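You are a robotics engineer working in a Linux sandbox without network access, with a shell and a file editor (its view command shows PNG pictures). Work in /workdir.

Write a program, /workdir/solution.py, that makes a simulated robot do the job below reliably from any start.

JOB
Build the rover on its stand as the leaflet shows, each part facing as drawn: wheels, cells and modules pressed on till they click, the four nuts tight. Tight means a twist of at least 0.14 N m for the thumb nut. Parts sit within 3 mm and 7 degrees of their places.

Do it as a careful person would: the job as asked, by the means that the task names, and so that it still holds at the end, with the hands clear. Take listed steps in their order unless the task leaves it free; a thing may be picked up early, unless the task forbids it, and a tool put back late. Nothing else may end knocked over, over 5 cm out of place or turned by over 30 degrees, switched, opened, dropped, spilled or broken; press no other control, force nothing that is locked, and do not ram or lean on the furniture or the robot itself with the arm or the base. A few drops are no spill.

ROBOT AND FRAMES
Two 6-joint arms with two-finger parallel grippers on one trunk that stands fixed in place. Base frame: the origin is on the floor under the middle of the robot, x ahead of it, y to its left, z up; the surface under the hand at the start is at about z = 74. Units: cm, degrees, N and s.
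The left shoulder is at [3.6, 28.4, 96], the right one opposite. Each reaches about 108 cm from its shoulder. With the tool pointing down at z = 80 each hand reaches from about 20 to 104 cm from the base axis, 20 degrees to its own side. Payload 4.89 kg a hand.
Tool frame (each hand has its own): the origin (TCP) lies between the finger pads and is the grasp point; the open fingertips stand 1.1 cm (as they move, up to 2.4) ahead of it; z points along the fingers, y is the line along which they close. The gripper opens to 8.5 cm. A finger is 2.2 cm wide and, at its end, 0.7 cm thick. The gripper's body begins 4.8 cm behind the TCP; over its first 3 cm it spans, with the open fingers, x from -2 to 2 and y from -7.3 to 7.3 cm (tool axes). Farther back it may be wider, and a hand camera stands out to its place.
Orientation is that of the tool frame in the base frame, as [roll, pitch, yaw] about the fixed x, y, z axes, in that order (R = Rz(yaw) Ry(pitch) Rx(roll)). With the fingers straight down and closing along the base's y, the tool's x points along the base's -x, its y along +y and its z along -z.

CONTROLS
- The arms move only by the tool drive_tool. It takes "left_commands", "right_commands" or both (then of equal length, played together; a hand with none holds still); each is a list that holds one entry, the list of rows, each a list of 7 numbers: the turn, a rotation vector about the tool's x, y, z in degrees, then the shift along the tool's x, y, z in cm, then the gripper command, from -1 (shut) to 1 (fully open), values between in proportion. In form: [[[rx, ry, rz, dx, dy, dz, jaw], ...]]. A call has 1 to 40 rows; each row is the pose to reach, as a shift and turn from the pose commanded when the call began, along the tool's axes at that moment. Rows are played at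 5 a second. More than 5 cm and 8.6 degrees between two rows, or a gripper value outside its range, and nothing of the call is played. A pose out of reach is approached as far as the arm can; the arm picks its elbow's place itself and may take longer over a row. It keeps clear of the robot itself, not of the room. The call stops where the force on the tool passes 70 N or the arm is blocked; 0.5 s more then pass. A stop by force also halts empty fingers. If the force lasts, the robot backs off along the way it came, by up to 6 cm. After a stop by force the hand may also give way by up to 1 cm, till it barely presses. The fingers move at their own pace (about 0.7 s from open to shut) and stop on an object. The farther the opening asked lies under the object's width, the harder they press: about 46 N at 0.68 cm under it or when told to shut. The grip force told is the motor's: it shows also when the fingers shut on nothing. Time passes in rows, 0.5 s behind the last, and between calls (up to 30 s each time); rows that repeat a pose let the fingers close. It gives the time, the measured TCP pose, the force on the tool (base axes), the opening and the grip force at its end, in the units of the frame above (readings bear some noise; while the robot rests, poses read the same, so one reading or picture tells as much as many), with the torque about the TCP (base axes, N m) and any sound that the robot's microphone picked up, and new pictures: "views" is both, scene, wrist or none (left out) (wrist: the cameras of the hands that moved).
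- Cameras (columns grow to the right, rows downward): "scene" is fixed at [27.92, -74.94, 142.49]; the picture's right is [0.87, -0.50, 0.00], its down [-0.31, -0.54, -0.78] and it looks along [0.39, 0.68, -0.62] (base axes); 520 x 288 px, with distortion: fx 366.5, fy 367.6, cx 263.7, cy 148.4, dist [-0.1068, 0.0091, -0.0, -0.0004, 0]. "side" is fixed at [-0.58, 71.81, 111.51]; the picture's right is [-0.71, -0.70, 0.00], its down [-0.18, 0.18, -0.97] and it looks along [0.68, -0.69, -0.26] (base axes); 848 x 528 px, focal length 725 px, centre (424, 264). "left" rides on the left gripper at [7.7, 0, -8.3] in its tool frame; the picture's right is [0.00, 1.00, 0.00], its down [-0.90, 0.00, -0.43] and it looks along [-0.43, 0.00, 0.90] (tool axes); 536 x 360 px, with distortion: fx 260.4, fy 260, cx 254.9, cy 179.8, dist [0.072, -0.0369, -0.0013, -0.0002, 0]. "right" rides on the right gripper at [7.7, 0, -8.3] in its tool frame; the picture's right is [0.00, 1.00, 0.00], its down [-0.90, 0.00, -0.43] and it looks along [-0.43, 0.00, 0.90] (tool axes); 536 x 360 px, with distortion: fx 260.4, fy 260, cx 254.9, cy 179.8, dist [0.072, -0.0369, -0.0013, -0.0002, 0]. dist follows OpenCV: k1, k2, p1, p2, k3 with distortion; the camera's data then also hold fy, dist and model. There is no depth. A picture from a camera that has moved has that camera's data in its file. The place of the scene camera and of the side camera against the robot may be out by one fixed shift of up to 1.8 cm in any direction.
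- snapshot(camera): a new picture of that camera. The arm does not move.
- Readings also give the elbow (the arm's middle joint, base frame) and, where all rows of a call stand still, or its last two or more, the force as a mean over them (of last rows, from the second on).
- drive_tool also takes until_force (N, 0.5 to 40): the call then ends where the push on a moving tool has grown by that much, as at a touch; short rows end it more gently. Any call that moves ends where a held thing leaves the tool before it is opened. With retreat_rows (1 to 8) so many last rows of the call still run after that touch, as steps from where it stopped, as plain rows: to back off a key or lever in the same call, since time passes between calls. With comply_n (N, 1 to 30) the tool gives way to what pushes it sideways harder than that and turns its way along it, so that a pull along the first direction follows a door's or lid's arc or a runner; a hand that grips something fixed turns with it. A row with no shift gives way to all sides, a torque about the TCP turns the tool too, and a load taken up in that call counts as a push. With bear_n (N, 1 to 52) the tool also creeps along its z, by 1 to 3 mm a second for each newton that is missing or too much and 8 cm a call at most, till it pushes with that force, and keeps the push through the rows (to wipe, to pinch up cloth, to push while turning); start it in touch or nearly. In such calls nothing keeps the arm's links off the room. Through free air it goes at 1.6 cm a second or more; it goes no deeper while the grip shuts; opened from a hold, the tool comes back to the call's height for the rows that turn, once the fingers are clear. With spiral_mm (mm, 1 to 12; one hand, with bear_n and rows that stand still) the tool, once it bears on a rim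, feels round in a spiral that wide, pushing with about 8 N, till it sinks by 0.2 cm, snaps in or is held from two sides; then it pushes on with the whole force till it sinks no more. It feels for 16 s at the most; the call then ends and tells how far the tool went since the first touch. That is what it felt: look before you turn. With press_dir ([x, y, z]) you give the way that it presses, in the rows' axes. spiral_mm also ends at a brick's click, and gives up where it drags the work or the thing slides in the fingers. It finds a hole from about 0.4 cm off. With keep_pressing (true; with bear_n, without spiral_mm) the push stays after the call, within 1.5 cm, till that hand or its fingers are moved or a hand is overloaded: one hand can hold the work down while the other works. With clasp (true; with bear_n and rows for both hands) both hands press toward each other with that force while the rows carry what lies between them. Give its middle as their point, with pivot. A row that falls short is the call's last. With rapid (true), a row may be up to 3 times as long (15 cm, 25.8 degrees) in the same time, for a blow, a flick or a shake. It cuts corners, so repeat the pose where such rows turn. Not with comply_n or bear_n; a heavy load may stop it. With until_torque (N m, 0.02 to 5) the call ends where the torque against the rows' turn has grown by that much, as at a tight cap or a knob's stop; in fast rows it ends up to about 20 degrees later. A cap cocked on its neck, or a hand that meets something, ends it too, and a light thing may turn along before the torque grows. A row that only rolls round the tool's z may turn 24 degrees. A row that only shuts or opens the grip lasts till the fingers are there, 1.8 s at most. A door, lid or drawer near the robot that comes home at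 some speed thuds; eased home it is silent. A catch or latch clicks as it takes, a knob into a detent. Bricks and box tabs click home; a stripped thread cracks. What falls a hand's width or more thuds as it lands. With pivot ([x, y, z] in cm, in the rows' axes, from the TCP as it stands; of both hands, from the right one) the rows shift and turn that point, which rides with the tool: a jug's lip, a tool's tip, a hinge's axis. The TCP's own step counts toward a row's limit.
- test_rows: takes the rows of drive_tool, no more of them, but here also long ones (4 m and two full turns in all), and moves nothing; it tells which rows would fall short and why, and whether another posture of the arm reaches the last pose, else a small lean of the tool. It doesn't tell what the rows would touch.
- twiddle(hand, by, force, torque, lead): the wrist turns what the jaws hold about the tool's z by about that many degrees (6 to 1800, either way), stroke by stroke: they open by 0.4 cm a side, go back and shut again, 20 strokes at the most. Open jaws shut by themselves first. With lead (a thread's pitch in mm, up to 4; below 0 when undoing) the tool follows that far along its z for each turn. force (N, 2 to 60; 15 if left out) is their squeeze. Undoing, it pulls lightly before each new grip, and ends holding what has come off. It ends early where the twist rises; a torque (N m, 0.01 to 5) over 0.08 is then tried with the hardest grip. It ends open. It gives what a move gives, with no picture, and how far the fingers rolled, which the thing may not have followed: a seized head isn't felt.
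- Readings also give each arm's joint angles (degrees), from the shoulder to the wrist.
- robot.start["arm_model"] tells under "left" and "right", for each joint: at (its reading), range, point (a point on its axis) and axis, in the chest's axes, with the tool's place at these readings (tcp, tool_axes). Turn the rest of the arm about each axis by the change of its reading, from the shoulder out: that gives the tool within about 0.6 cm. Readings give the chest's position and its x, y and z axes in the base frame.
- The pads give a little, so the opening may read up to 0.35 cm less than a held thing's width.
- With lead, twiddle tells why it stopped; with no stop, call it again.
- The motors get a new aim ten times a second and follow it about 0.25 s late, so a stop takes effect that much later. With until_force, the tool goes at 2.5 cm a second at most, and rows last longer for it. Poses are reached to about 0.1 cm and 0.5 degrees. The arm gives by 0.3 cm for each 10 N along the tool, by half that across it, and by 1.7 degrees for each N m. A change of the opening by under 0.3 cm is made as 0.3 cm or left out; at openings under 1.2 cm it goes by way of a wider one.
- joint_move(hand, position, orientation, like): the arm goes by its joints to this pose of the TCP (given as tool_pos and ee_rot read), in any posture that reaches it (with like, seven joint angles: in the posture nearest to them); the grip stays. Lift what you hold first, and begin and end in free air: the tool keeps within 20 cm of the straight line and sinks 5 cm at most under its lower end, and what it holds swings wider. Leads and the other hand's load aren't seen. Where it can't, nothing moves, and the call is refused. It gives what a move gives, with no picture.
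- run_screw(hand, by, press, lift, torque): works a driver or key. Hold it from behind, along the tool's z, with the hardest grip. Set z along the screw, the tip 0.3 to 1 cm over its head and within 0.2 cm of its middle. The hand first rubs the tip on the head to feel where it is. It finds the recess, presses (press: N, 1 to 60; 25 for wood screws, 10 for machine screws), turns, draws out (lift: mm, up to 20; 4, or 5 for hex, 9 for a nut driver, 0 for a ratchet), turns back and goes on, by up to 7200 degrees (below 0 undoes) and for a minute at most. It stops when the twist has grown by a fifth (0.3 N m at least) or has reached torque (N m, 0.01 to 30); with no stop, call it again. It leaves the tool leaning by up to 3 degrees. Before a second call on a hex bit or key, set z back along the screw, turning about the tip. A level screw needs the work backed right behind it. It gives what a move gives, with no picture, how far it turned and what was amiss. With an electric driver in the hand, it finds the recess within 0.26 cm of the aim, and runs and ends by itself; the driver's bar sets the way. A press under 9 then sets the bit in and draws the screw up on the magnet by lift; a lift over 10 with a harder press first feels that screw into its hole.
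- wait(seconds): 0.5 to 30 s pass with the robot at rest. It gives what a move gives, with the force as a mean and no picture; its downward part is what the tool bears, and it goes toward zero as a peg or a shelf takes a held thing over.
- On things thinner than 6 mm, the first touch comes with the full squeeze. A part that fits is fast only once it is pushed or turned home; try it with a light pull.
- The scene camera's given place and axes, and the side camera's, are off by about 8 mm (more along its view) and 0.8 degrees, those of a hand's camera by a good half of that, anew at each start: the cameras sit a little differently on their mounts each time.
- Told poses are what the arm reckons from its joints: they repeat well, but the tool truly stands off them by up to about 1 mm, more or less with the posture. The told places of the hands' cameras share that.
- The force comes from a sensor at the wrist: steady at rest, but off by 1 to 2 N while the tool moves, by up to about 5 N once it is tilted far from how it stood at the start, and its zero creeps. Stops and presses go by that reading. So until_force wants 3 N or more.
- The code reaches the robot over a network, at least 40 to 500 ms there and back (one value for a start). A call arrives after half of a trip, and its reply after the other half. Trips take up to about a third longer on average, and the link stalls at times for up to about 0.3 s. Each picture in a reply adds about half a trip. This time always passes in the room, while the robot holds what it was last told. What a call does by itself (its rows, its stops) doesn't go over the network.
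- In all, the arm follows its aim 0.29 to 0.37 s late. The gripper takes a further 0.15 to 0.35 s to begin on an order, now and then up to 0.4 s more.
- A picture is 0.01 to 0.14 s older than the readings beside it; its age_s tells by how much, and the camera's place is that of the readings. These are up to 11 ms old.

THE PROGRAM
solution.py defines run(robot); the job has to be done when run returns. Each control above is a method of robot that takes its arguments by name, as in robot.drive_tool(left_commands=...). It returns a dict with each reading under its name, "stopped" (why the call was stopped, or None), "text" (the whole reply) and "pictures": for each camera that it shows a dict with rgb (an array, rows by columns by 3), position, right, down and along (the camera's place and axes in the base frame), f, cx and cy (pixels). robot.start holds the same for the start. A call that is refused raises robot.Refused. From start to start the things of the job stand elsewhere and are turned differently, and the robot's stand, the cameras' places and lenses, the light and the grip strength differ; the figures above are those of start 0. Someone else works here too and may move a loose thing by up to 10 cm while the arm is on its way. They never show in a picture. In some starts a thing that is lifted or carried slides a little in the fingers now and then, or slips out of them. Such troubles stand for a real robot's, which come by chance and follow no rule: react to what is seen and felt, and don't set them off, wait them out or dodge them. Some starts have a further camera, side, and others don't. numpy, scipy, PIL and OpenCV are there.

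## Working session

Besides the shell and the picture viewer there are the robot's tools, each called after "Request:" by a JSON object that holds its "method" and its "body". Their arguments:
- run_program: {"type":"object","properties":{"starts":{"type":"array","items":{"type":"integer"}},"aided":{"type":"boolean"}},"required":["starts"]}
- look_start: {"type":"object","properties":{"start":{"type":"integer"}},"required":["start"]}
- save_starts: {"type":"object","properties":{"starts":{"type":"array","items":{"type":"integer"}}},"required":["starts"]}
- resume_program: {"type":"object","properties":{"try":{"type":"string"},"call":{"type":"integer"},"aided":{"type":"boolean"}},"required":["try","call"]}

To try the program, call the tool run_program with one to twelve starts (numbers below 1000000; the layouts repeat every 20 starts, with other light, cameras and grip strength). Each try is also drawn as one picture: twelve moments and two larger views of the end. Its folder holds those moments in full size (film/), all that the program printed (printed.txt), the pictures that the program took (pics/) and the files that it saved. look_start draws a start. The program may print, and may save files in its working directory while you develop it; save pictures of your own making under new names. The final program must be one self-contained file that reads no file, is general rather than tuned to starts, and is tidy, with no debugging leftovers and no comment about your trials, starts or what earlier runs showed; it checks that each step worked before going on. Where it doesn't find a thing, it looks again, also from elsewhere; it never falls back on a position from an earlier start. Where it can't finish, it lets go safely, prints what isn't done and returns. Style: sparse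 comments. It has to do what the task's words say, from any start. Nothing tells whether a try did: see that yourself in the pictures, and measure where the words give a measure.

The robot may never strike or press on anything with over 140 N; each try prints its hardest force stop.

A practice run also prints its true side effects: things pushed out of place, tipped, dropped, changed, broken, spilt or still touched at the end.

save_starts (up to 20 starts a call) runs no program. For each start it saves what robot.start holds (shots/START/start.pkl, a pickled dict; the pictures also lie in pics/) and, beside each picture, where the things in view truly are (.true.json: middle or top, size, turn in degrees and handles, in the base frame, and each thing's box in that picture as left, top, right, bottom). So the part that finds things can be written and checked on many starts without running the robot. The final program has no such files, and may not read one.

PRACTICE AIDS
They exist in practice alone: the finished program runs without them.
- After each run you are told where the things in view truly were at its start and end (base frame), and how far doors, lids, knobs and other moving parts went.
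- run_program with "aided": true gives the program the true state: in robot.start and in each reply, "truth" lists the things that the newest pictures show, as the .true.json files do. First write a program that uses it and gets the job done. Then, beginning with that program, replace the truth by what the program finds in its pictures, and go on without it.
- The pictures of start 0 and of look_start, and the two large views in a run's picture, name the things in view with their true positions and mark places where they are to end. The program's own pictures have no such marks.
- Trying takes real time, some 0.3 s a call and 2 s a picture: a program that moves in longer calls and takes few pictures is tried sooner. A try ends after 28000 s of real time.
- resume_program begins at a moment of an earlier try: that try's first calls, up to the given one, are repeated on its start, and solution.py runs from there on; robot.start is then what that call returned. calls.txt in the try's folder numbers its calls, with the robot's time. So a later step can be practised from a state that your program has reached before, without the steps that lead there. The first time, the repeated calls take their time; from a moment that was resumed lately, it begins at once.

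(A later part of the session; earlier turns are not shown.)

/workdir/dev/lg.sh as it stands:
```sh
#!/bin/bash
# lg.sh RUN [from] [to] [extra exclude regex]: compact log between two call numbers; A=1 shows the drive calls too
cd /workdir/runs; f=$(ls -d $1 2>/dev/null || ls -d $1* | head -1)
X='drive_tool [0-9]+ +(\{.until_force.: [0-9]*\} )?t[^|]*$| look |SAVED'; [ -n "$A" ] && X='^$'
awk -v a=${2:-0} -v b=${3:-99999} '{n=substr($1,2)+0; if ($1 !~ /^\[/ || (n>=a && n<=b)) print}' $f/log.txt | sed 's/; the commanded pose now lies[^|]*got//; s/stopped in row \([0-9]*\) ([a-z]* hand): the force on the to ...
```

Request:
{"method": "run_program", "body": {"starts": [72,73,74,75,76,77,78,79,80,85,90,95]}}

```text
start 72: the program ran to its end; ended at 2195 s after 659 calls; force stops 0; side effects: none; picture: runs/029_start72/film.png
truly, at the start (base frame, cm): rover motor middle [41.7, 14.1, 75.2], turned -15.0 degrees; rover motor middle [44.2, -9.2, 75.2], turned -166.0 degrees; deck spacer middle [53.3, 36.4, 75.8], turned 77.0 degrees; deck spacer middle [54.8, 40.4, 75.8], turned -125.0 degrees; deck spacer middle [42.6, 8.1, 75.8], turned 78.0 degrees; deck spacer middle [61.0, 13.0, 75.8], turned 166.0 degrees; rover deck middle [56.3, -40.7, 75.4], turned -14.0 degrees; rover wheel middle [41.2, 26.4, 77.2], turned 0.0 degrees; rover wheel middle [41.2, -20.4, 77.2], turned -180.0 degrees; rover cell middle [69.6, 23.1, 74.9], turned 140.0 degrees; rover cell middle [39.3, 5.5, 74.9], turned -90.0 degrees; thumb nut middle [39.7, -2.6, 74.6], turned -33.0 degrees; thumb nut middle [36.8, -11.0, 74.6], turned -141.0 degrees; thumb nut middle [77.9, -27.1, 74.6], turned 125.0 degrees; thumb nut middle [73.1, -31.0, 74.6], turned -94.0 degrees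; control board middle [56.0, -6.9, 75.2], turned -178.0 degrees
truly, at the end (base frame, cm): rover motor middle [58.5, 8.4, 77.8], turned 91.0 degrees; rover motor middle [58.7, -2.4, 77.8], turned 91.0 degrees; deck spacer middle [63.3, 7.7, 78.4], turned 69.0 degrees; deck spacer middle [63.5, -1.6, 78.4], turned -141.0 degrees; deck spacer middle [46.9, -1.1, 78.4], turned 111.0 degrees; deck spacer middle [46.7, 6.8, 78.4], turned 124.0 degrees; rover deck middle [55.0, 3.0, 81.6], turned -89.0 degrees; rover wheel middle [56.7, -4.4, 77.7], turned -162.0 degrees; rover wheel middle [56.4, 10.3, 77.7], turned -27.0 degrees; rover cell middle [52.6, 2.9, 77.7], turned -89.0 degrees; rover cell middle [49.4, 2.9, 77.7], turned -89.0 degrees; thumb nut middle [46.9, -1.2, 81.2], turned -33.0 degrees; thumb nut middle [46.8, 6.8, 81.2], turned -143.0 degrees; thumb nut middle [63.5, -1.5, 81.2], turned 153.0 degrees; thumb nut middle [63.3, 7.7, 81.2], turned -87.0 degrees; control board middle [59.8, 3.1, 81.9], turned -89.0 degrees
spacer: it is not in its place
The rover is built.

start 73: the program ran to its end; ended at 2010 s after 577 calls; force stops 0; side effects: none; picture: runs/029_start73/film.png
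truly, at the start (base frame, cm): rover motor middle [50.3, 12.4, 75.2], turned -26.0 degrees; rover motor middle [53.3, -9.5, 75.2], turned 171.0 degrees; deck spacer middle [64.0, 34.6, 75.8], turned 73.0 degrees; deck spacer middle [74.7, 26.2, 75.8], turned 90.0 degrees; deck spacer middle [70.8, 31.1, 75.8], turned 80.0 degrees; deck spacer middle [51.9, 22.9, 75.8], turned 105.0 degrees; rover deck middle [65.5, -37.5, 75.4], turned -72.0 degrees; rover wheel middle [51.2, 31.4, 77.2], turned 0.0 degrees; rover wheel middle [51.2, -15.4, 77.2], turned 180.0 degrees; rover cell middle [58.8, 40.2, 74.9], turned -75.0 degrees; rover cell middle [77.7, 35.9, 74.9], turned -165.0 degrees; thumb nut middle [59.8, -3.1, 74.6], turned 81.0 degrees; thumb nut middle [47.3, 3.7, 74.6], turned -102.0 degrees; thumb nut middle [54.5, -4.6, 74.6], turned 173.0 degrees; thumb nut middle [47.4, -20.5, 74.6], turned -83.0 degrees; control board middle [77.0, -12.9, 75.4], turned 37.0 degrees
truly, at the end (base frame, cm): rover motor middle [68.6, 13.4, 77.8], turned 90.0 degrees; rover motor middle [68.7, 2.6, 77.8], turned 90.0 degrees; deck spacer middle [56.8, 3.9, 78.4], turned 87.0 degrees; deck spacer middle [73.4, 12.6, 78.4], turned 90.0 degrees; deck spacer middle [73.5, 3.4, 78.4], turned 79.0 degrees; deck spacer middle [56.9, 12.0, 78.4], turned 92.0 degrees; rover deck middle [65.0, 7.9, 81.6], turned -90.0 degrees; rover wheel middle [66.5, 15.3, 77.7], turned 30.0 degrees; rover wheel middle [66.6, 0.7, 77.7], turned 152.0 degrees; rover cell middle [59.5, 8.0, 77.8], turned -90.0 degrees; rover cell middle [62.7, 8.0, 77.8], turned -90.0 degrees; thumb nut middle [73.5, 3.4, 81.2], turned 138.0 degrees; thumb nut middle [73.4, 12.6, 81.2], turned -109.0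 degrees; thumb nut middle [56.9, 4.0, 81.2], turned 156.0 degrees; thumb nut middle [56.8, 12.0, 81.2], turned -72.0 degrees; control board middle [69.9, 8.0, 81.9], turned -90.0 degrees
The rover is built.

start 74: the program ran to its end; ended at 1835 s after 591 calls; force stops 0; side effects: none; picture: runs/029_start74/film.png
truly, at the start (base frame, cm): rover motor middle [44.7, 18.9, 75.2], turned 1.0 degrees; rover motor middle [42.8, -0.8, 75.2], turned 164.0 degrees; deck spacer middle [60.7, 47.7, 75.8], turned -117.0 degrees; deck spacer middle [61.6, 42.9, 75.8], turned -92.0 degrees; deck spacer middle [80.9, 44.8, 75.8], turned 3.0 degrees; deck spacer middle [64.8, 43.5, 75.8], turned 119.0 degrees; rover deck middle [69.3, -30.2, 75.4], turned -175.0 degrees; rover wheel middle [46.2, 36.4, 77.2], turned 0.0 degrees; rover wheel middle [46.2, -10.4, 77.2], turned 180.0 degrees; rover cell middle [43.4, 43.7, 74.9], turned -169.0 degrees; rover cell middle [68.4, 27.6, 74.9], turned -148.0 degrees; thumb nut middle [41.8, 7.1, 74.6], turned 91.0 degrees; thumb nut middle [52.3, 3.9, 74.6], turned 8.0 degrees; thumb nut middle [43.2, 12.6, 74.6], turned -169.0 degrees; thumb nut middle [48.1, -34.1, 74.6], turned -8.0 degrees; control board middle [75.5, 29.9, 75.2], turned 85.0 degrees
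truly, at the end (base frame, cm): rover motor middle [63.6, 18.4, 77.8], turned 90.0 degrees; rover motor middle [63.6, 7.5, 77.8], turned 90.0 degrees; deck spacer middle [51.8, 8.9, 78.4], turned -114.0 degrees; deck spacer middle [68.4, 8.4, 78.4], turned -106.0 degrees; deck spacer middle [68.4, 17.6, 78.4], turned -11.0 degrees; deck spacer middle [51.7, 16.9, 78.4], turned 90.0 degrees; rover deck middle [60.1, 12.9, 81.6], turned -90.0 degrees; rover wheel middle [61.5, 20.3, 77.7], turned 17.0 degrees; rover wheel middle [61.5, 5.6, 77.7], turned 151.0 degrees; rover cell middle [54.4, 12.9, 77.7], turned -90.0 degrees; rover cell middle [57.6, 12.9, 77.7], turned -90.0 degrees; thumb nut middle [51.8, 16.9, 81.2], turned 83.0 degrees; thumb nut middle [68.4, 17.6, 81.2], turned 66.0 degrees; thumb nut middle [51.8, 8.9, 81.2], turned 166.0 degrees; thumb nut middle [68.4, 8.4, 81.2], turned 22.0 degrees; control board middle [64.9, 12.9, 81.9], turned -90.0 degrees
cell: the cell is not where it was
The rover is built.

start 75: the program ran to its end; ended at 2086 s after 683 calls; force stops 0; side effects: none; picture: runs/029_start75/film.png
truly, at the start (base frame, cm): rover motor middle [41.5, 35.5, 75.2], turned 4.0 degrees; rover motor middle [41.8, 7.2, 75.2], turned 178.0 degrees; deck spacer middle [38.2, 13.3, 75.8], turned 109.0 degrees; deck spacer middle [36.6, 22.9, 75.8], turned 56.0 degrees; deck spacer middle [64.2, 52.5, 75.8], turned -120.0 degrees; deck spacer middle [34.1, 34.9, 75.8], turned 102.0 degrees; rover deck middle [69.2, -20.0, 75.4], turned 35.0 degrees; rover wheel middle [41.2, 41.4, 77.2], turned 0.0 degrees; rover wheel middle [41.2, -5.4, 77.2], turned 180.0 degrees; rover cell middle [67.2, 48.0, 74.9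], turned 170.0 degrees; rover cell middle [55.1, 28.7, 74.9], turned -133.0 degrees; thumb nut middle [53.9, -26.0, 74.6], turned 174.0 degrees; thumb nut middle [53.5, -31.1, 74.6], turned -10.0 degrees; thumb nut middle [39.9, -17.2, 74.6], turned -75.0 degrees; thumb nut middle [71.1, -5.0, 74.6], turned 1.0 degrees; control board middle [68.6, 2.8, 75.2], turned 161.0 degrees
truly, at the end (base frame, cm): rover motor middle [58.7, 23.4, 77.8], turned 90.0 degrees; rover motor middle [58.6, 12.5, 77.8], turned 90.0 degrees; deck spacer middle [46.8, 13.9, 78.4], turned 95.0 degrees; deck spacer middle [46.9, 22.0, 78.4], turned 54.0 degrees; deck spacer middle [63.5, 22.5, 78.4], turned -151.0 degrees; deck spacer middle [63.4, 13.3, 78.4], turned 12.0 degrees; rover deck middle [55.0, 18.0, 81.6], turned -90.0 degrees; rover wheel middle [56.6, 25.3, 77.7], turned 26.0 degrees; rover wheel middle [56.5, 10.6, 77.7], turned 160.0 degrees; rover cell middle [49.4, 18.0, 77.7], turned -90.0 degrees; rover cell middle [52.6, 18.0, 77.8], turned -90.0 degrees; thumb nut middle [46.8, 22.0, 81.2], turned -171.0 degrees; thumb nut middle [63.4, 13.3, 81.2], turned 0.0 degrees; thumb nut middle [46.8, 14.0, 81.2], turned -49.0 degrees; thumb nut middle [63.4, 22.5, 81.2], turned 14.0 degrees; control board middle [59.9, 18.0, 81.9], turned -90.0 degrees
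The rover is built.

start 76: the program ran to its end; ended at 2277 s after 723 calls; force stops 0; side effects: none; picture: runs/029_start76/film.png
truly, at the start (base frame, cm): rover motor middle [57.6, 23.9, 75.2], turned 28.0 degrees; rover motor middle [53.8, 1.0, 75.2], turned 180.0 degrees; deck spacer middle [70.3, 41.0, 75.8], turned -48.0 degrees; deck spacer middle [80.2, 44.4, 75.8], turned -14.0 degrees; deck spacer middle [66.5, 45.1, 75.8], turned 167.0 degrees; deck spacer middle [77.5, 30.9, 75.8], turned -136.0 degrees; rover deck middle [78.3, -21.3, 75.4], turned -90.0 degrees; rover wheel middle [56.2, 36.4, 77.2], turned 0.0 degrees; rover wheel middle [56.2, -10.4, 77.2], turned 180.0 degrees; rover cell middle [66.2, 23.4, 74.9], turned -3.0 degrees; rover cell middle [80.2, 36.8, 74.9], turned 164.0 degrees; thumb nut middle [59.9, -20.0, 74.6], turned -47.0 degrees; thumb nut middle [63.1, -38.5, 74.6], turned -119.0 degrees; thumb nut middle [63.2, -32.1, 74.6], turned -2.0 degrees; thumb nut middle [54.2, -30.8, 74.6], turned 96.0 degrees; control board middle [71.1, 2.3, 75.3], turned -40.0 degrees
truly, at the end (base frame, cm): rover motor middle [73.6, 18.4, 77.8], turned 90.0 degrees; rover motor middle [73.7, 7.6, 77.8], turned 90.0 degrees; deck spacer middle [61.9, 9.0, 78.4], turned -55.0 degrees; deck spacer middle [78.4, 17.6, 78.4], turned -28.0 degrees; deck spacer middle [78.4, 8.4, 78.4], turned 156.0 degrees; deck spacer middle [61.8, 17.0, 78.4], turned -151.0 degrees; rover deck middle [70.0, 12.9, 81.6], turned -90.0 degrees; rover wheel middle [71.5, 20.3, 77.7], turned 30.0 degrees; rover wheel middle [71.6, 5.6, 77.7], turned 152.0 degrees; rover cell middle [67.6, 13.0, 77.8], turned -90.0 degrees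; rover cell middle [64.4, 13.0, 77.7], turned -90.0 degrees; thumb nut middle [61.8, 9.0, 81.2], turned -22.0 degrees; thumb nut middle [78.4, 17.6, 81.2], turned -79.0 degrees; thumb nut middle [61.8, 17.0, 81.2], turned 19.0 degrees; thumb nut middle [78.4, 8.4, 81.2], turned 108.0 degrees; control board middle [74.8, 12.9, 81.9], turned -90.0 degrees
cell: the left hand stopped in row 5 (left hand): the held thing left the tool
nut: the left hand stopped in row 5 (left hand): the held thing left the tool
The rover is built.

start 77: the program ran to its end; ended at 1949 s after 671 calls; force stops 0; side effects: rover nut0 on the floor; picture: runs/029_start77/film.png
truly, at the start (base frame, cm): rover motor middle [47.9, 22.8, 75.2], turned 10.0 degrees; rover motor middle [47.6, 1.5, 75.2], turned 168.0 degrees; deck spacer middle [64.4, 38.0, 75.8], turned -27.0 degrees; deck spacer middle [73.0, 17.3, 75.8], turned -66.0 degrees; deck spacer middle [84.7, 41.0, 75.8], turned 61.0 degrees; deck spacer middle [73.2, 25.2, 75.8], turned 169.0 degrees; rover deck middle [83.7, -26.1, 75.4], turned 12.0 degrees; rover wheel middle [51.2, 31.4, 77.2], turned 0.0 degrees; rover wheel middle [51.2, -15.4, 77.2], turned 180.0 degrees; rover cell middle [75.5, 32.4, 74.9], turned 64.0 degrees; rover cell middle [50.7, 43.8, 74.9], turned 95.0 degrees; thumb nut middle [50.8, 13.9, 74.6], turned -166.0 degrees; thumb nut middle [69.0, -1.2, 74.6], turned -60.0 degrees; thumb nut middle [77.6, -1.3, 74.6], turned -102.0 degrees; thumb nut middle [52.1, -6.0, 74.6], turned 118.0 degrees; control board middle [79.1, 16.8, 75.2], turned 109.0 degrees
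truly, at the end (base frame, cm): 
nut: the grip missed
nut: the nut is not where it was
nut: the left hand stopped in row 5 (left hand): the held thing left the tool
nut: none is in sight
nut: none is in sight
nut: none is in sight
nut: none is in sight
Stopped: the nut could not be put in. Not in place: nut, board, driver, sonar, radio

start 78: the program ran to its end; ended at 2027 s after 630 calls; force stops 0; side effects: none; picture: runs/029_start78/film.png
truly, at the start (base frame, cm): rover motor middle [58.1, 18.8, 75.2], turned -9.0 degrees; rover motor middle [58.9, -13.0, 75.2], turned 163.0 degrees; deck spacer middle [66.2, 30.6, 75.8], turned 152.0 degrees; deck spacer middle [90.1, 34.1, 75.8], turned 90.0 degrees; deck spacer middle [80.6, 31.8, 75.8], turned -99.0 degrees; deck spacer middle [80.0, 39.3, 75.8], turned 103.0 degrees; rover deck middle [68.9, -38.5, 75.4], turned 92.0 degrees; rover wheel middle [56.2, 26.4, 77.2], turned 0.0 degrees; rover wheel middle [56.2, -20.4, 77.2], turned -180.0 degrees; rover cell middle [55.5, 10.5, 74.9], turned 29.0 degrees; rover cell middle [58.3, 37.8, 74.9], turned -79.0 degrees; thumb nut middle [57.8, -28.0, 74.6], turned -97.0 degrees; thumb nut middle [53.7, -35.2, 74.6], turned -12.0 degrees; thumb nut middle [48.8, -10.9, 74.6], turned -33.0 degrees; thumb nut middle [63.8, -26.2, 74.6], turned 64.0 degrees; control board middle [83.6, -25.5, 75.2], turned 150.0 degrees
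truly, at the end (base frame, cm): rover motor middle [73.7, 8.4, 77.8], turned 90.0 degrees; rover motor middle [73.6, -2.4, 77.8], turned 90.0 degrees; deck spacer middle [61.8, 7.0, 78.4], turned 139.0 degrees; deck spacer middle [78.5, -1.6, 78.4], turned 79.0 degrees; deck spacer middle [61.9, -1.0, 78.4], turned -86.0 degrees; deck spacer middle [78.5, 7.6, 78.4], turned 88.0 degrees; rover deck middle [70.0, 2.9, 81.6], turned -90.0 degrees; rover wheel middle [71.6, 10.3, 77.7], turned 28.0 degrees; rover wheel middle [71.5, -4.3, 77.7], turned 164.0 degrees; rover cell middle [64.4, 3.0, 77.8], turned -89.0 degrees; rover cell middle [67.6, 3.0, 77.8], turned -90.0 degrees; thumb nut middle [61.9, 7.0, 81.2], turned -88.0 degrees; thumb nut middle [78.5, 7.6, 81.2], turned 17.0 degrees; thumb nut middle [61.8, -1.0, 81.2], turned -35.0 degrees; thumb nut middle [78.4, -1.6, 81.2], turned 64.0 degrees; control board middle [74.8, 2.9, 81.9], turned -90.0 degrees
spacer: the left hand stopped in row 10 (left hand): the held thing left the tool
The rover is built.

start 79: the program ran to its end; ended at 2023 s after 669 calls; force stops 0; side effects: none; picture: runs/029_start79/film.png
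truly, at the start (base frame, cm): rover motor middle [54.3, 10.9, 75.2], turned 32.0 degrees; rover motor middle [53.6, -11.9, 75.2], turned -175.0 degrees; deck spacer middle [65.4, 14.1, 75.8], turned -53.0 degrees; deck spacer middle [86.3, -14.5, 75.8], turned -157.0 degrees; deck spacer middle [84.6, 20.8, 75.8], turned -166.0 degrees; deck spacer middle [60.0, 41.7, 75.8], turned -22.0 degrees; rover deck middle [73.6, -31.0, 75.4], turned -94.0 degrees; rover wheel middle [56.2, 26.4, 77.2], turned 0.0 degrees; rover wheel middle [56.2, -20.4, 77.2], turned 180.0 degrees; rover cell middle [71.5, 12.7, 74.9], turned 5.0 degrees; rover cell middle [65.7, 22.1, 75.3], turned 27.0 degrees; thumb nut middle [88.2, -22.1, 74.6], turned 43.0 degrees; thumb nut middle [60.7, -10.0, 74.6], turned 115.0 degrees; thumb nut middle [56.7, -42.1, 74.6], turned 71.0 degrees; thumb nut middle [53.8, -30.5, 74.6], turned -165.0 degrees; control board middle [85.1, 0.5, 75.2], turned -32.0 degrees
truly, at the end (base frame, cm): rover motor middle [73.6, 8.4, 77.8], turned 90.0 degrees; rover motor middle [73.6, -2.4, 77.8], turned 90.0 degrees; deck spacer middle [61.8, 6.9, 78.4], turned -83.0 degrees; deck spacer middle [61.9, -1.1, 78.4], turned -141.0 degrees; deck spacer middle [78.4, 7.6, 78.4], turned -165.0 degrees; deck spacer middle [78.4, -1.6, 78.4], turned -36.0 degrees; rover deck middle [70.0, 3.0, 81.6], turned -90.0 degrees; rover wheel middle [71.5, 10.3, 77.7], turned 28.0 degrees; rover wheel middle [71.5, -4.4, 77.7], turned 152.0 degrees; rover cell middle [67.6, 3.0, 77.7], turned -90.0 degrees; rover cell middle [64.4, 2.9, 77.8], turned -90.0 degrees; thumb nut middle [78.4, 7.6, 81.2], turned 53.0 degrees; thumb nut middle [61.9, -1.1, 81.2], turned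 109.0 degrees; thumb nut middle [61.8, 6.9, 81.2], turned 97.0 degrees; thumb nut middle [78.5, -1.6, 81.2], turned -169.0 degrees; control board middle [74.8, 3.0, 81.9], turned -90.0 degrees
The rover is built.

start 80: the program ran to its end; ended at 1983 s after 618 calls; force stops 0; side effects: none; picture: runs/029_start80/film.png
truly, at the start (base frame, cm): rover motor middle [58.1, 20.8, 75.2], turned 15.0 degrees; rover motor middle [52.8, -8.2, 75.2], turned 167.0 degrees; deck spacer middle [60.0, 37.3, 75.8], turned -160.0 degrees; deck spacer middle [51.5, 17.1, 75.8], turned -116.0 degrees; deck spacer middle [67.4, 19.7, 75.8], turned 91.0 degrees; deck spacer middle [78.8, 17.1, 75.8], turned 75.0 degrees; rover deck middle [85.9, -32.7, 75.4], turned 103.0 degrees; rover wheel middle [56.2, 31.4, 77.2], turned 0.0 degrees; rover wheel middle [56.2, -15.4, 77.2], turned -180.0 degrees; rover cell middle [69.9, 39.4, 74.9], turned -122.0 degrees; rover cell middle [87.5, 38.1, 74.9], turned 92.0 degrees; thumb nut middle [49.3, -19.0, 74.6], turned 22.0 degrees; thumb nut middle [64.1, -22.8, 74.6], turned -64.0 degrees; thumb nut middle [55.7, 1.9, 74.6], turned -54.0 degrees; thumb nut middle [53.4, -29.0, 74.6], turned -16.0 degrees; control board middle [54.2, 8.2, 75.2], turned -25.0 degrees
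truly, at the end (base frame, cm): rover motor middle [73.7, 13.4, 77.8], turned 89.0 degrees; rover motor middle [73.6, 2.6, 77.8], turned 89.0 degrees; deck spacer middle [78.4, 3.3, 78.4], turned -175.0 degrees; deck spacer middle [61.7, 4.2, 78.4], turned -129.0 degrees; deck spacer middle [61.9, 12.2, 78.4], turned 102.0 degrees; deck spacer middle [78.5, 12.6, 78.4], turned 28.0 degrees; rover deck middle [70.0, 8.0, 81.6], turned -91.0 degrees; rover wheel middle [71.6, 15.4, 77.7], turned 25.0 degrees; rover wheel middle [71.5, 0.7, 77.7], turned 154.0 degrees; rover cell middle [64.4, 8.1, 77.7], turned -91.0 degrees; rover cell middle [67.6, 8.1, 77.8], turned -91.0 degrees; thumb nut middle [78.4, 3.4, 81.2], turned 34.0 degrees; thumb nut middle [61.9, 12.2, 81.2], turned -145.0 degrees; thumb nut middle [61.8, 4.2, 81.2], turned -55.0 degrees; thumb nut middle [78.5, 12.6, 81.2], turned 3.0 degrees; control board middle [74.9, 7.9, 81.9], turned -91.0 degrees
cell: the cell is not where it was
The rover is built.

start 85: the program ran to its end; ended at 2343 s after 694 calls; force stops 0; side effects: none; picture: runs/029_start85/film.png
truly, at the start (base frame, cm): rover motor middle [41.7, 21.2, 75.2], turned -23.0 degrees; rover motor middle [38.2, -1.5, 75.2], turned 151.0 degrees; deck spacer middle [35.5, 20.6, 75.8], turned 110.0 degrees; deck spacer middle [64.7, 27.5, 75.8], turned 42.0 degrees; deck spacer middle [62.5, 37.6, 75.8], turned -170.0 degrees; deck spacer middle [75.7, 31.7, 75.8], turned -41.0 degrees; rover deck middle [63.8, -33.7, 75.4], turned 79.0 degrees; rover wheel middle [41.2, 31.4, 77.2], turned 0.0 degrees; rover wheel middle [41.2, -15.4, 77.2], turned 180.0 degrees; rover cell middle [68.2, 9.7, 74.9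], turned 104.0 degrees; rover cell middle [50.7, 40.4, 74.9], turned -148.0 degrees; thumb nut middle [45.0, -5.5, 74.6], turned 3.0 degrees; thumb nut middle [38.9, -7.6, 74.6], turned -43.0 degrees; thumb nut middle [48.7, -24.4, 74.6], turned -144.0 degrees; thumb nut middle [43.9, -35.2, 74.6], turned 31.0 degrees; control board middle [68.5, -7.3, 75.2], turned 12.0 degrees
truly, at the end (base frame, cm): rover motor middle [58.6, 13.4, 77.8], turned 90.0 degrees; rover motor middle [58.5, 2.6, 77.8], turned 90.0 degrees; deck spacer middle [46.7, 4.1, 78.4], turned 79.0 degrees; deck spacer middle [46.8, 12.1, 78.4], turned 27.0 degrees; deck spacer middle [63.4, 12.5, 78.4], turned 173.0 degrees; deck spacer middle [63.3, 3.3, 78.4], turned 32.0 degrees; rover deck middle [54.9, 8.0, 81.6], turned -91.0 degrees; rover wheel middle [56.5, 15.3, 77.7], turned 30.0 degrees; rover wheel middle [56.4, 0.7, 77.7], turned 153.0 degrees; rover cell middle [52.6, 8.0, 77.7], turned -90.0 degrees; rover cell middle [49.4, 8.0, 77.8], turned -90.0 degrees; thumb nut middle [63.4, 12.6, 81.2], turned -61.0 degrees; thumb nut middle [46.7, 4.1, 81.2], turned -60.0 degrees; thumb nut middle [63.3, 3.4, 81.2], turned -129.0 degrees; thumb nut middle [46.8, 12.1, 81.2], turned 72.0 degrees; control board middle [59.7, 8.0, 81.9], turned -91.0 degrees
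nut: the nut is not where it was
board: the left hand stopped in row 6 (left hand): the held thing left the tool
radio: the left hand stopped in row 10 (left hand): the held thing left the tool
The rover is built.

start 90: the program ran to its end; ended at 2141 s after 684 calls; force stops 0; side effects: none; picture: runs/029_start90/film.png
truly, at the start (base frame, cm): rover motor middle [45.4, 24.1, 75.2], turned 7.0 degrees; rover motor middle [42.9, 4.1, 75.2], turned 177.0 degrees; deck spacer middle [72.7, 16.0, 75.8], turned 47.0 degrees; deck spacer middle [64.5, 37.4, 75.8], turned 95.0 degrees; deck spacer middle [69.7, 43.4, 75.8], turned -32.0 degrees; deck spacer middle [77.8, 11.3, 75.8], turned 115.0 degrees; rover deck middle [60.4, -25.3, 75.4], turned -87.0 degrees; rover wheel middle [46.2, 36.4, 77.2], turned 0.0 degrees; rover wheel middle [46.2, -10.4, 77.2], turned -180.0 degrees; rover cell middle [67.2, 27.2, 74.9], turned 44.0 degrees; rover cell middle [74.2, 32.8, 74.9], turned -14.0 degrees; thumb nut middle [73.4, -11.2, 74.6], turned 73.0 degrees; thumb nut middle [41.4, -17.9, 74.6], turned -82.0 degrees; thumb nut middle [50.6, -34.6, 74.6], turned 150.0 degrees; thumb nut middle [43.6, -4.0, 74.6], turned 15.0 degrees; control board middle [75.9, 0.2, 75.2], turned 3.0 degrees
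truly, at the end (base frame, cm): rover motor middle [63.7, 18.4, 77.8], turned 90.0 degrees; rover motor middle [63.6, 7.6, 77.8], turned 90.0 degrees; deck spacer middle [51.9, 17.0, 78.4], turned 50.0 degrees; deck spacer middle [68.5, 8.3, 78.4], turned 158.0 degrees; deck spacer middle [68.4, 17.6, 78.4], turned -46.0 degrees; deck spacer middle [51.9, 9.0, 78.4], turned 144.0 degrees; rover deck middle [60.1, 13.0, 81.6], turned -90.0 degrees; rover wheel middle [61.6, 20.3, 77.7], turned 27.0 degrees; rover wheel middle [61.5, 5.6, 77.7], turned 149.0 degrees; rover cell middle [57.6, 13.0, 77.8], turned -90.0 degrees; rover cell middle [54.4, 13.0, 77.8], turned -90.0 degrees; thumb nut middle [68.4, 8.4, 81.2], turned 82.0 degrees; thumb nut middle [68.4, 17.6, 81.2], turned -76.0 degrees; thumb nut middle [51.8, 17.0, 81.2], turned -167.0 degrees; thumb nut middle [51.8, 9.0, 81.2], turned 12.0 degrees; control board middle [64.9, 13.0, 81.9], turned -90.0 degrees
spacer: it is not in its place
The rover is built.

start 95: the program ran to its end; ended at 2080 s after 681 calls; force stops 0; side effects: none; picture: runs/029_start95/film.png
truly, at the start (base frame, cm): rover motor middle [41.5, 35.5, 75.2], turned 4.0 degrees; rover motor middle [41.8, 7.2, 75.2], turned 178.0 degrees; deck spacer middle [38.2, 13.3, 75.8], turned 109.0 degrees; deck spacer middle [36.6, 22.9, 75.8], turned 56.0 degrees; deck spacer middle [64.2, 52.5, 75.8], turned -120.0 degrees; deck spacer middle [34.1, 34.9, 75.8], turned 102.0 degrees; rover deck middle [69.2, -20.0, 75.4], turned 35.0 degrees; rover wheel middle [41.2, 41.4, 77.2], turned 0.0 degrees; rover wheel middle [41.2, -5.4, 77.2], turned 180.0 degrees; rover cell middle [67.2, 48.0, 74.9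], turned 170.0 degrees; rover cell middle [55.1, 28.7, 74.9], turned -133.0 degrees; thumb nut middle [53.9, -26.0, 74.6], turned 174.0 degrees; thumb nut middle [53.5, -31.1, 74.6], turned -10.0 degrees; thumb nut middle [39.9, -17.2, 74.6], turned -75.0 degrees; thumb nut middle [71.1, -5.0, 74.6], turned 1.0 degrees; control board middle [68.6, 2.8, 75.2], turned 161.0 degrees
truly, at the end (base frame, cm): rover motor middle [58.7, 23.4, 77.8], turned 90.0 degrees; rover motor middle [58.6, 12.6, 77.8], turned 90.0 degrees; deck spacer middle [46.8, 14.0, 78.4], turned 95.0 degrees; deck spacer middle [46.8, 22.0, 78.4], turned 53.0 degrees; deck spacer middle [63.5, 22.5, 78.4], turned -145.0 degrees; deck spacer middle [63.4, 13.4, 78.4], turned 26.0 degrees; rover deck middle [55.1, 18.0, 81.6], turned -90.0 degrees; rover wheel middle [56.6, 25.3, 77.7], turned 28.0 degrees; rover wheel middle [56.5, 10.6, 77.7], turned 157.0 degrees; rover cell middle [49.4, 18.0, 77.8], turned -90.0 degrees; rover cell middle [52.6, 18.0, 77.7], turned -90.0 degrees; thumb nut middle [46.9, 22.0, 81.2], turned -162.0 degrees; thumb nut middle [63.5, 22.5, 81.2], turned 15.0 degrees; thumb nut middle [46.8, 14.0, 81.2], turned -48.0 degrees; thumb nut middle [63.4, 13.3, 81.2], turned 3.0 degrees; control board middle [59.9, 18.0, 81.9], turned -90.0 degrees
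The rover is built.
```

```bash
cd /workdir; grep -n "SETBACK" runs/029_start77/log.txt | cut -c1-120; n=$(grep "SETBACK.*left the tool" runs/029_start77/log.txt | sed 's/^\[\([0-9]*\).*/\1/'); A=1 W=200 dev/lg.sh 029_start77 $((n-14)) $((n+1)) "look"
```

```text
661:[421 1771s] SETBACK the grip missed
671:[428 1786s] SETBACK the nut is not where it was
693:[441 1815s] SETBACK the left hand stopped in row 5 (left hand): the held thing left the tool
827:[553 2314s] SETBACK none is in sight
868:[591 2360s] SETBACK none is in sight
909:[629 2407s] SETBACK none is in sight
950:[667 2455s] SETBACK none is in sight
[427] r drive_tool 16 t1330 [51.03 14.01 82.51] F [-0.2 -0.1 0.8] T [0.01 -0.04 0.04] w 8.53 g 0.0 
[428] SETBACK the nut is not where it was
[429] r drive_tool 8 t1333 [51.06 14.02 87.01] F [-0.3 -0.1 -0.4] T [0. -0.06 0.02] w 8.53 g 0.1 
[429] SAVED 429 ==== 13 nut
[429] plan nut [49.054 6.738 74.1] [-0.85 -0.76 0.01] left 0.27 [49.019 6.777 76.768] [-179.94 1.13 135.01] -> [56.74 11.918 83.312] [179.91 -0.17 150.51] seat
[430] r drive_tool 20 t1339 [42.02 -57.94 108.] F [-0.3 0.5 -0.1] T [-0.07 -0.04 0.03] w 8.53 g 0.1 
[431] l drive_tool 16 t1344 [49.18 6.83 82.58] F [-0.7 0.9 -0.5] T [-0.12 -0.09 -0.03] w 8.53 g 0.1 
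[433] l drive_tool 14 t1349 [49.17 6.55 82.61] F [-1.2 1. -1.2] T [-0.14 -0.16 -0.03] w 8.53 g 0.1 
[434] inspected nut d[-0.006 -0.024 -0.09] r[0.84 0.75 -0.01] [49.048 6.714 74.011] [-0. -0. 0.] [2.65 0.58 0.62]
[434] plan nut [49.048 6.714 74.011] [-0. -0. 0.] left 0.39 [49.048 6.714 76.924] [-180. 0. 150.] -> [56.74 11.918 83.557] [179.87 -0.14 165.51] seat
[435] l drive_tool 6 t1354 [49.03 6.77 81.44] F [-1. 1. -0.5] T [-0.11 -0.13 -0.01] w 3.69 g 0.0 
[436] regrasp fit d[-0.001 -0.01 0.001] r[-0.01 -0.01 -0.01]
[437] l drive_tool 11 {'until_force': 5} t1358 [49.04 6.72 76.92] F [-0.9 0.6 -0.5] T [-0.07 -0.13 -0.03] w 3.69 g 0.1 
[437] at grasp d[-0.007 0.016 -0.006] r[0.14 0.04 -0.19]
[438] l drive_tool 4 t1360 [49.04 6.72 76.93] F [-0.9 0.5 -0.8] T [-0.04 -0.13 -0.02] w 2.11 g 44.0 
[438] slide [0. 0. 0.]
[439] hold [-0.034 0.019 2.912] [179.6 0.58 150.] pre d[-0.014 0.034 -0.005] r[-0.04 -0.59 0.19] free d[0.011 -0.001 -0.042] r[0. -0.52 0.] 0.42
[440] l drive_tool 6 t1363 [49.05 6.71 79.96] F [-0.8 0.8 -2.1] T [-0.1 -0.11 -0.03] w 2.11 g 44.0 
[441] l drive_tool 6 t1364 [56.67 11.91 86.57] F [-1.1 0.7 -0.8] T [-0.06 -0.17 -0.04] w 0.0 g 35.6 | stopped in row 5 (left hand): the held thing left the tool; the commanded pose is now the measured
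[441] SETBACK the left hand stopped in row 5 (left hand): the held thing left the tool
[442] l drive_tool 4 t1367 [56.69 11.92 86.57] F [-1.2 0.3 -0.9] T [-0.01 -0.16 -0.03] w 0.99 g 0.2 | heard: thud
```

```bash
cd /workdir; for s in 72 90; do n=$(grep "SETBACK" runs/029_start$s/log.txt | head -1 | sed 's/^\[\([0-9]*\).*/\1/'); W=180 dev/lg.sh 029_start$s $((n-18)) $((n+45)) "regrasp|at grasp|slide \[0"; echo; done; grep -c "PRESS ON" runs/029*/log.txt | tr '\n' ' '; grep -c "MISS" runs/029*/log.txt | sed 's/runs.029_//; s/.log.txt//' | tr '\n' ' '; grep -l DETOUR runs/029*/log.txt
```

```text
[227] realign d[-0.033 0.018 0.] r[0.02 -0.01 0.02] 0.36
[227] CHECK cell d[0.015 -0.035 0.132] r[-0.92 -0.44 0.39] [0.14 1.] 0.54 True
[227] plan spacer [42.619 8.204 75.749] [0.39 -0.52 -0.] left 0.07 [42.607 8.195 77.057] [179.4 0.25 150.] -> [46.645 6.968 79.698] [179.97 -0.05 150.92] seat
[231] inspected spacer d[-0.053 0.012 0.042] r[-0.4 0.51 0.] [42.566 8.215 75.792] [-0.01 -0. 0.] [2.72 0.34 0.]
[231] plan spacer [42.566 8.215 75.792] [-0.01 -0. 0.] left 0.03 [42.566 8.215 76.79] [-180. 0.01 150.] -> [46.645 6.968 79.388] [179.97 -0.05 150.92] seat
[236] hold [0.003 0.008 1.001] [179.98 -0.1 150.] pre d[0.012 0.026 0.007] r[0.06 -0.01 0.2] free d[-0.053 0.001 -0.021] r[-0.01 -2.18 0.] 0.24
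[237] review d[-0.037 0.006 0.014] r[0.04 -0.59 0.] aside 0.020 0.27 0.24
[237] realign d[0.052 0.001 0.001] r[0. 0. 0.] 0.59
[237] left -2.61 F 0.0 d[-4.134 1.291 -2.612] r[-0.12 -0.01 -1.12] False
[238] l drive_tool 24 {'until_force': 8} t552 [43.97 7.83 77.78] F [-1.4 0.8 -0.3] T [0.05 0.08 0.01] w 1.28 g 45.2 | FORCESTOP11
[238] left -1.61 F -0.5 d[-2.724 0.871 -1.612] r[0.09 0.56 -0.42] False
[245] realign d[0.047 0.123 0.] r[0. 0.01 -0.72] 0.39
[245] CHECK spacer d[0.294 -0.165 -0.17] r[3.16 0.15 0.] [0.38 3.16] 0.09 False
[245] SETBACK it is not in its place
[246] plan spacer [60.949 13.161 75.726] [-0.84 -0.91 0.01] right 0.11 [60.929 13.181 77.033] [-178.82 0.36 -149.99] -> [46.822 -0.805 79.693] [179.94 -0.01 -149.8] seat
[251] inspected spacer d[0.023 -0.097 0.073] r[0.84 0.9 -0.01] [60.972 13.064 75.799] [-0. -0.01 0.] [2.81 0.35 0.]
[251] plan spacer [60.972 13.064 75.799] [-0. -0.01 0.] left 0.07 [60.972 13.064 77.107] [-180. 0.01 -165.] -> [46.794 7.194 79.701] [179.97 -0.06 150.2] seat
[256] inspected spacer d[-0.046 0.081 -0.005] r[-0.01 0.01 -0.] [60.926 13.146 75.794] [-0.01 0. -0.] [2.67 0.39 0.]
[256] plan spacer [60.926 13.146 75.794] [-0.01 0. -0.] left 0.07 [60.926 13.146 77.102] [-179.99 -0.01 -165.] -> [46.794 7.194 79.701] [179.97 -0.06 150.2] seat
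[261] hold [0.007 0.006 1.365] [179.97 0.09 -165.] pre d[0.009 -0.021 0.005] r[-0.06 0.12 -0.1] free d[-0.015 -0. 0.052] r[-0. 0.54 -0.] 0.3
[264] review d[-0.02 -0. 0.001] r[-0. -1.45 -0.] aside 0.015 0.48 0.3
[264] realign d[-0.024 -0.014 -0.] r[0. 0.01 0.08] 0.44
[264] left 5.99 F 0.0 d[0.041 0.032 5.991] r[0.09 -0.09 -0.08] False
[266] left 4.67 F 0.6 d[0.001 -0.008 4.671] r[0.09 -0.09 0.02] False
[267] left 0.42 F 0.5 d[-0.029 -0.008 0.421] r[0.09 -0.09 0.02] False
[268] left 0.00 F 0.6 d[-0.009 -0.018 0.001] r[0.09 -0.09 0.02] False
[275] realign d[0.034 -0.006 0.] r[0. 0. -0.07] 0.39
[275] CHECK spacer d[-0.029 0.005 0.014] r[0.07 -0.27 0.01] [0.03 0.28] 0.55 True
[275] plan spacer [43.922 7.892 75.772] [0.07 -0.28 -0.] left 0.24 [43.914 7.89 77.39] [179.86 0.25 165.] -> [46.834 -0.827 80.005] [179.93 -0.03 -164.8] seat
[279] inspected spacer d[-0.037 -0.022 0.027] r[-0.07 0.28 0.] [43.885 7.87 75.799] [-0. -0. 0.] [2.77 0.38 0.]
[279] plan spacer [43.885 7.87 75.799] [-0. -0. 0.] left 0.18 [43.885 7.87 77.417] [-180. 0. 165.] -> [46.834 -0.827 80.005] [179.93 -0.03 -164.8] seat
[284] hold [0.013 0.005 1.607] [179.8 0.59 165.] pre d[0.003 0.006 -0.003] r[-0.06 -0.62 0.] free d[-0.032 0.002 -0.054] r[0.03 -2.44 0.] 0.25
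[287] review d[0.045 0.008 -0.044] r[0.03 1.9 0.] aside 0.011 0.25 0.25
[287] realign d[-0.012 -0.014 0.] r[0. 0. -0.04] 0.43
[287] left 5.93 F 0.0 d[-0.031 -0.017 5.926] r[0.1 -0.03 0.13] False
[289] left 4.60 F 0.4 d[-0.031 -0.007 4.596] r[0.1 -0.03 0.13] False
[290] left 0.44 F 0.3 d[-0.011 -0.007 0.436] r[0.1 -0.03 0.13] False

[237] realign d[0.052 0.057 0.001] r[0.03 -0.01 -0.25] 0.36
[237] CHECK cell d[-0.016 0.048 0.231] r[1.18 0.01 0.6] [0.24 1.32] 0.56 True
[237] plan spacer [64.565 37.446 75.788] [0.12 -0.59 -0.] left 0.04 [64.555 37.444 76.786] [-179.97 0.6 -165.] -> [51.922 17.032 79.418] [179.92 0.05 164.76] seat
[242] inspected spacer d[-0.028 -0.024 0.013] r[-0.12 0.59 0.] [64.537 37.422 75.801] [0. -0. -0.] [2.72 0.41 0.]
[242] plan spacer [64.537 37.422 75.801] [0. -0. -0.] left 0.04 [64.537 37.422 76.799] [180. 0. -165.] -> [51.922 17.032 79.418] [179.92 0.05 164.76] seat
[247] hold [0.009 0.001 1.005] [-179.96 0.25 -165.] pre d[0.005 -0.011 0.003] r[-0.07 -0.35 0.2] free d[-0.055 -0. 0.077] r[-0. 0.05 0.] 0.31
[249] l drive_tool 9 t503 [51.9 17.01 85.29] F [0.3 0.3 0.1] T [-0.05 0.06 0.] w 0.0 g 35.0 | stopped in row 9 (left hand): the held thing left the tool; the commanded pose is now 
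[255] realign d[-0.014 -0.016 0.001] r[-0.01 0.01 -0.03] 0.37
[255] CHECK spacer d[0.407 0.074 0.039] r[-1.28 0.32 0.] [0.42 1.32] 0.07 False
[255] SETBACK it is not in its place
[256] plan spacer [72.76 15.92 75.745] [0.12 -0.5 -0.] left 0.06 [72.749 15.917 77.053] [179.88 0.5 180.] -> [51.911 17.022 79.73] [179.93 0.04 164.73] seat
[260] inspected spacer d[-0.03 0.037 0.06] r[-0.12 0.49 0.] [72.73 15.957 75.805] [-0. -0.01 0.] [2.92 0.35 0.]
[260] plan spacer [72.73 15.957 75.805] [-0. -0.01 0.] left 0.03 [72.73 15.957 76.803] [180. 0.01 165.] -> [51.911 17.022 79.42] [179.93 0.04 164.73] seat
[265] hold [0.016 0.006 1.016] [179.99 -0.12 165.] pre d[-0.022 -0.038 -0.003] r[0.25 0.15 0.19] free d[-0.084 -0. 0.09] r[0.01 -0.04 0.] 0.35
[268] review d[-0.083 0.002 0.1] r[-0.01 -0.09 0.] aside 0.002 0.33 0.35
[268] realign d[0.013 0.026 0.] r[0. 0.01 0.11] 0.43
[268] left 5.95 F 0.0 d[-0.029 -0.022 5.949] r[-0.26 0.22 -0.04] False
[270] left 4.72 F 0.4 d[0.021 -0.022 4.719] r[0.22 0.09 -0.04] False
[271] left 0.44 F 0.3 d[0.051 -0.042 0.439] r[0.22 0.09 -0.04] False
[272] left -0.03 F 1.7 d[0.061 -0.042 -0.031] r[0.2 -0.01 -0.04] False
[279] realign d[-0.015 -0.02 0.001] r[-0. 0.02 -0.1] 0.37
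[279] CHECK spacer d[0.008 -0.024 0.095] r[0.52 -0.18 0.] [0.1 0.55] 0.6 False
[279] plan spacer [77.936 11.238 75.769] [-0.2 -0.85 0.] left 0.08 [77.922 11.241 76.767] [179.97 0.87 165.] -> [51.875 9.027 79.418] [179.95 0.04 -165.26] seat
[283] inspected spacer d[-0.083 0.026 0.038] r[0.2 0.84 -0.] [77.854 11.263 75.807] [-0. -0.01 0.] [2.65 0.36 0.]
[283] plan spacer [77.854 11.263 75.807] [-0. -0.01 0.] left 0.07 [77.853 11.263 76.805] [180. 0.01 165.] -> [51.875 9.027 79.418] [179.95 0.04 -165.26] seat
[288] hold [-0.003 -0.001 0.98] [-179.91 -0.35 165.] pre d[-0.007 -0.007 0.] r[-0.1 0.27 0.2] free d[-0.052 -0. 0.069] r[-0. 0.18 0.] 0.25
[291] review d[-0.05 0.006 0.008] r[0.1 -1.24 0.] aside 0.033 0.36 0.25
[291] realign d[0.014 -0.002 0.] r[0.01 0.01 -0.09] 0.37
[291] left 5.97 F 0.0 d[0.004 -0.015 5.969] r[0.02 0.1 0.25] False
[293] left 4.71 F -1.0 d[0.024 -0.035 4.709] r[0.02 0.1 0.25] False
[294] left 0.44 F -0.6 d[0.044 -0.045 0.439] r[0.02 0.1 0.25] False
[295] left 0.01 F -1.0 d[0.034 -0.035 0.009] r[0.02 0.1 0.25] False

runs/029_start72/log.txt:0 runs/029_start73/log.txt:0 runs/029_start74/log.txt:1 runs/029_start75/log.txt:1 runs/029_start76/log.txt:0 runs/029_start77/log.txt:0 runs/029_start78/log.txt:0 runs/029_start79/log.txt:0 runs/029_start80/log.txt:0 runs/029_start85/log.txt:0 runs/029_start90/log.txt:0 runs/029_start95/log.txt:1 start72:0 start73:0 start74:0 start75:0 start76:0 start77:0 start78:0 start79:0 start80:0 start85:0 start90:0 start95:0 runs/029_start78/log.txt
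```

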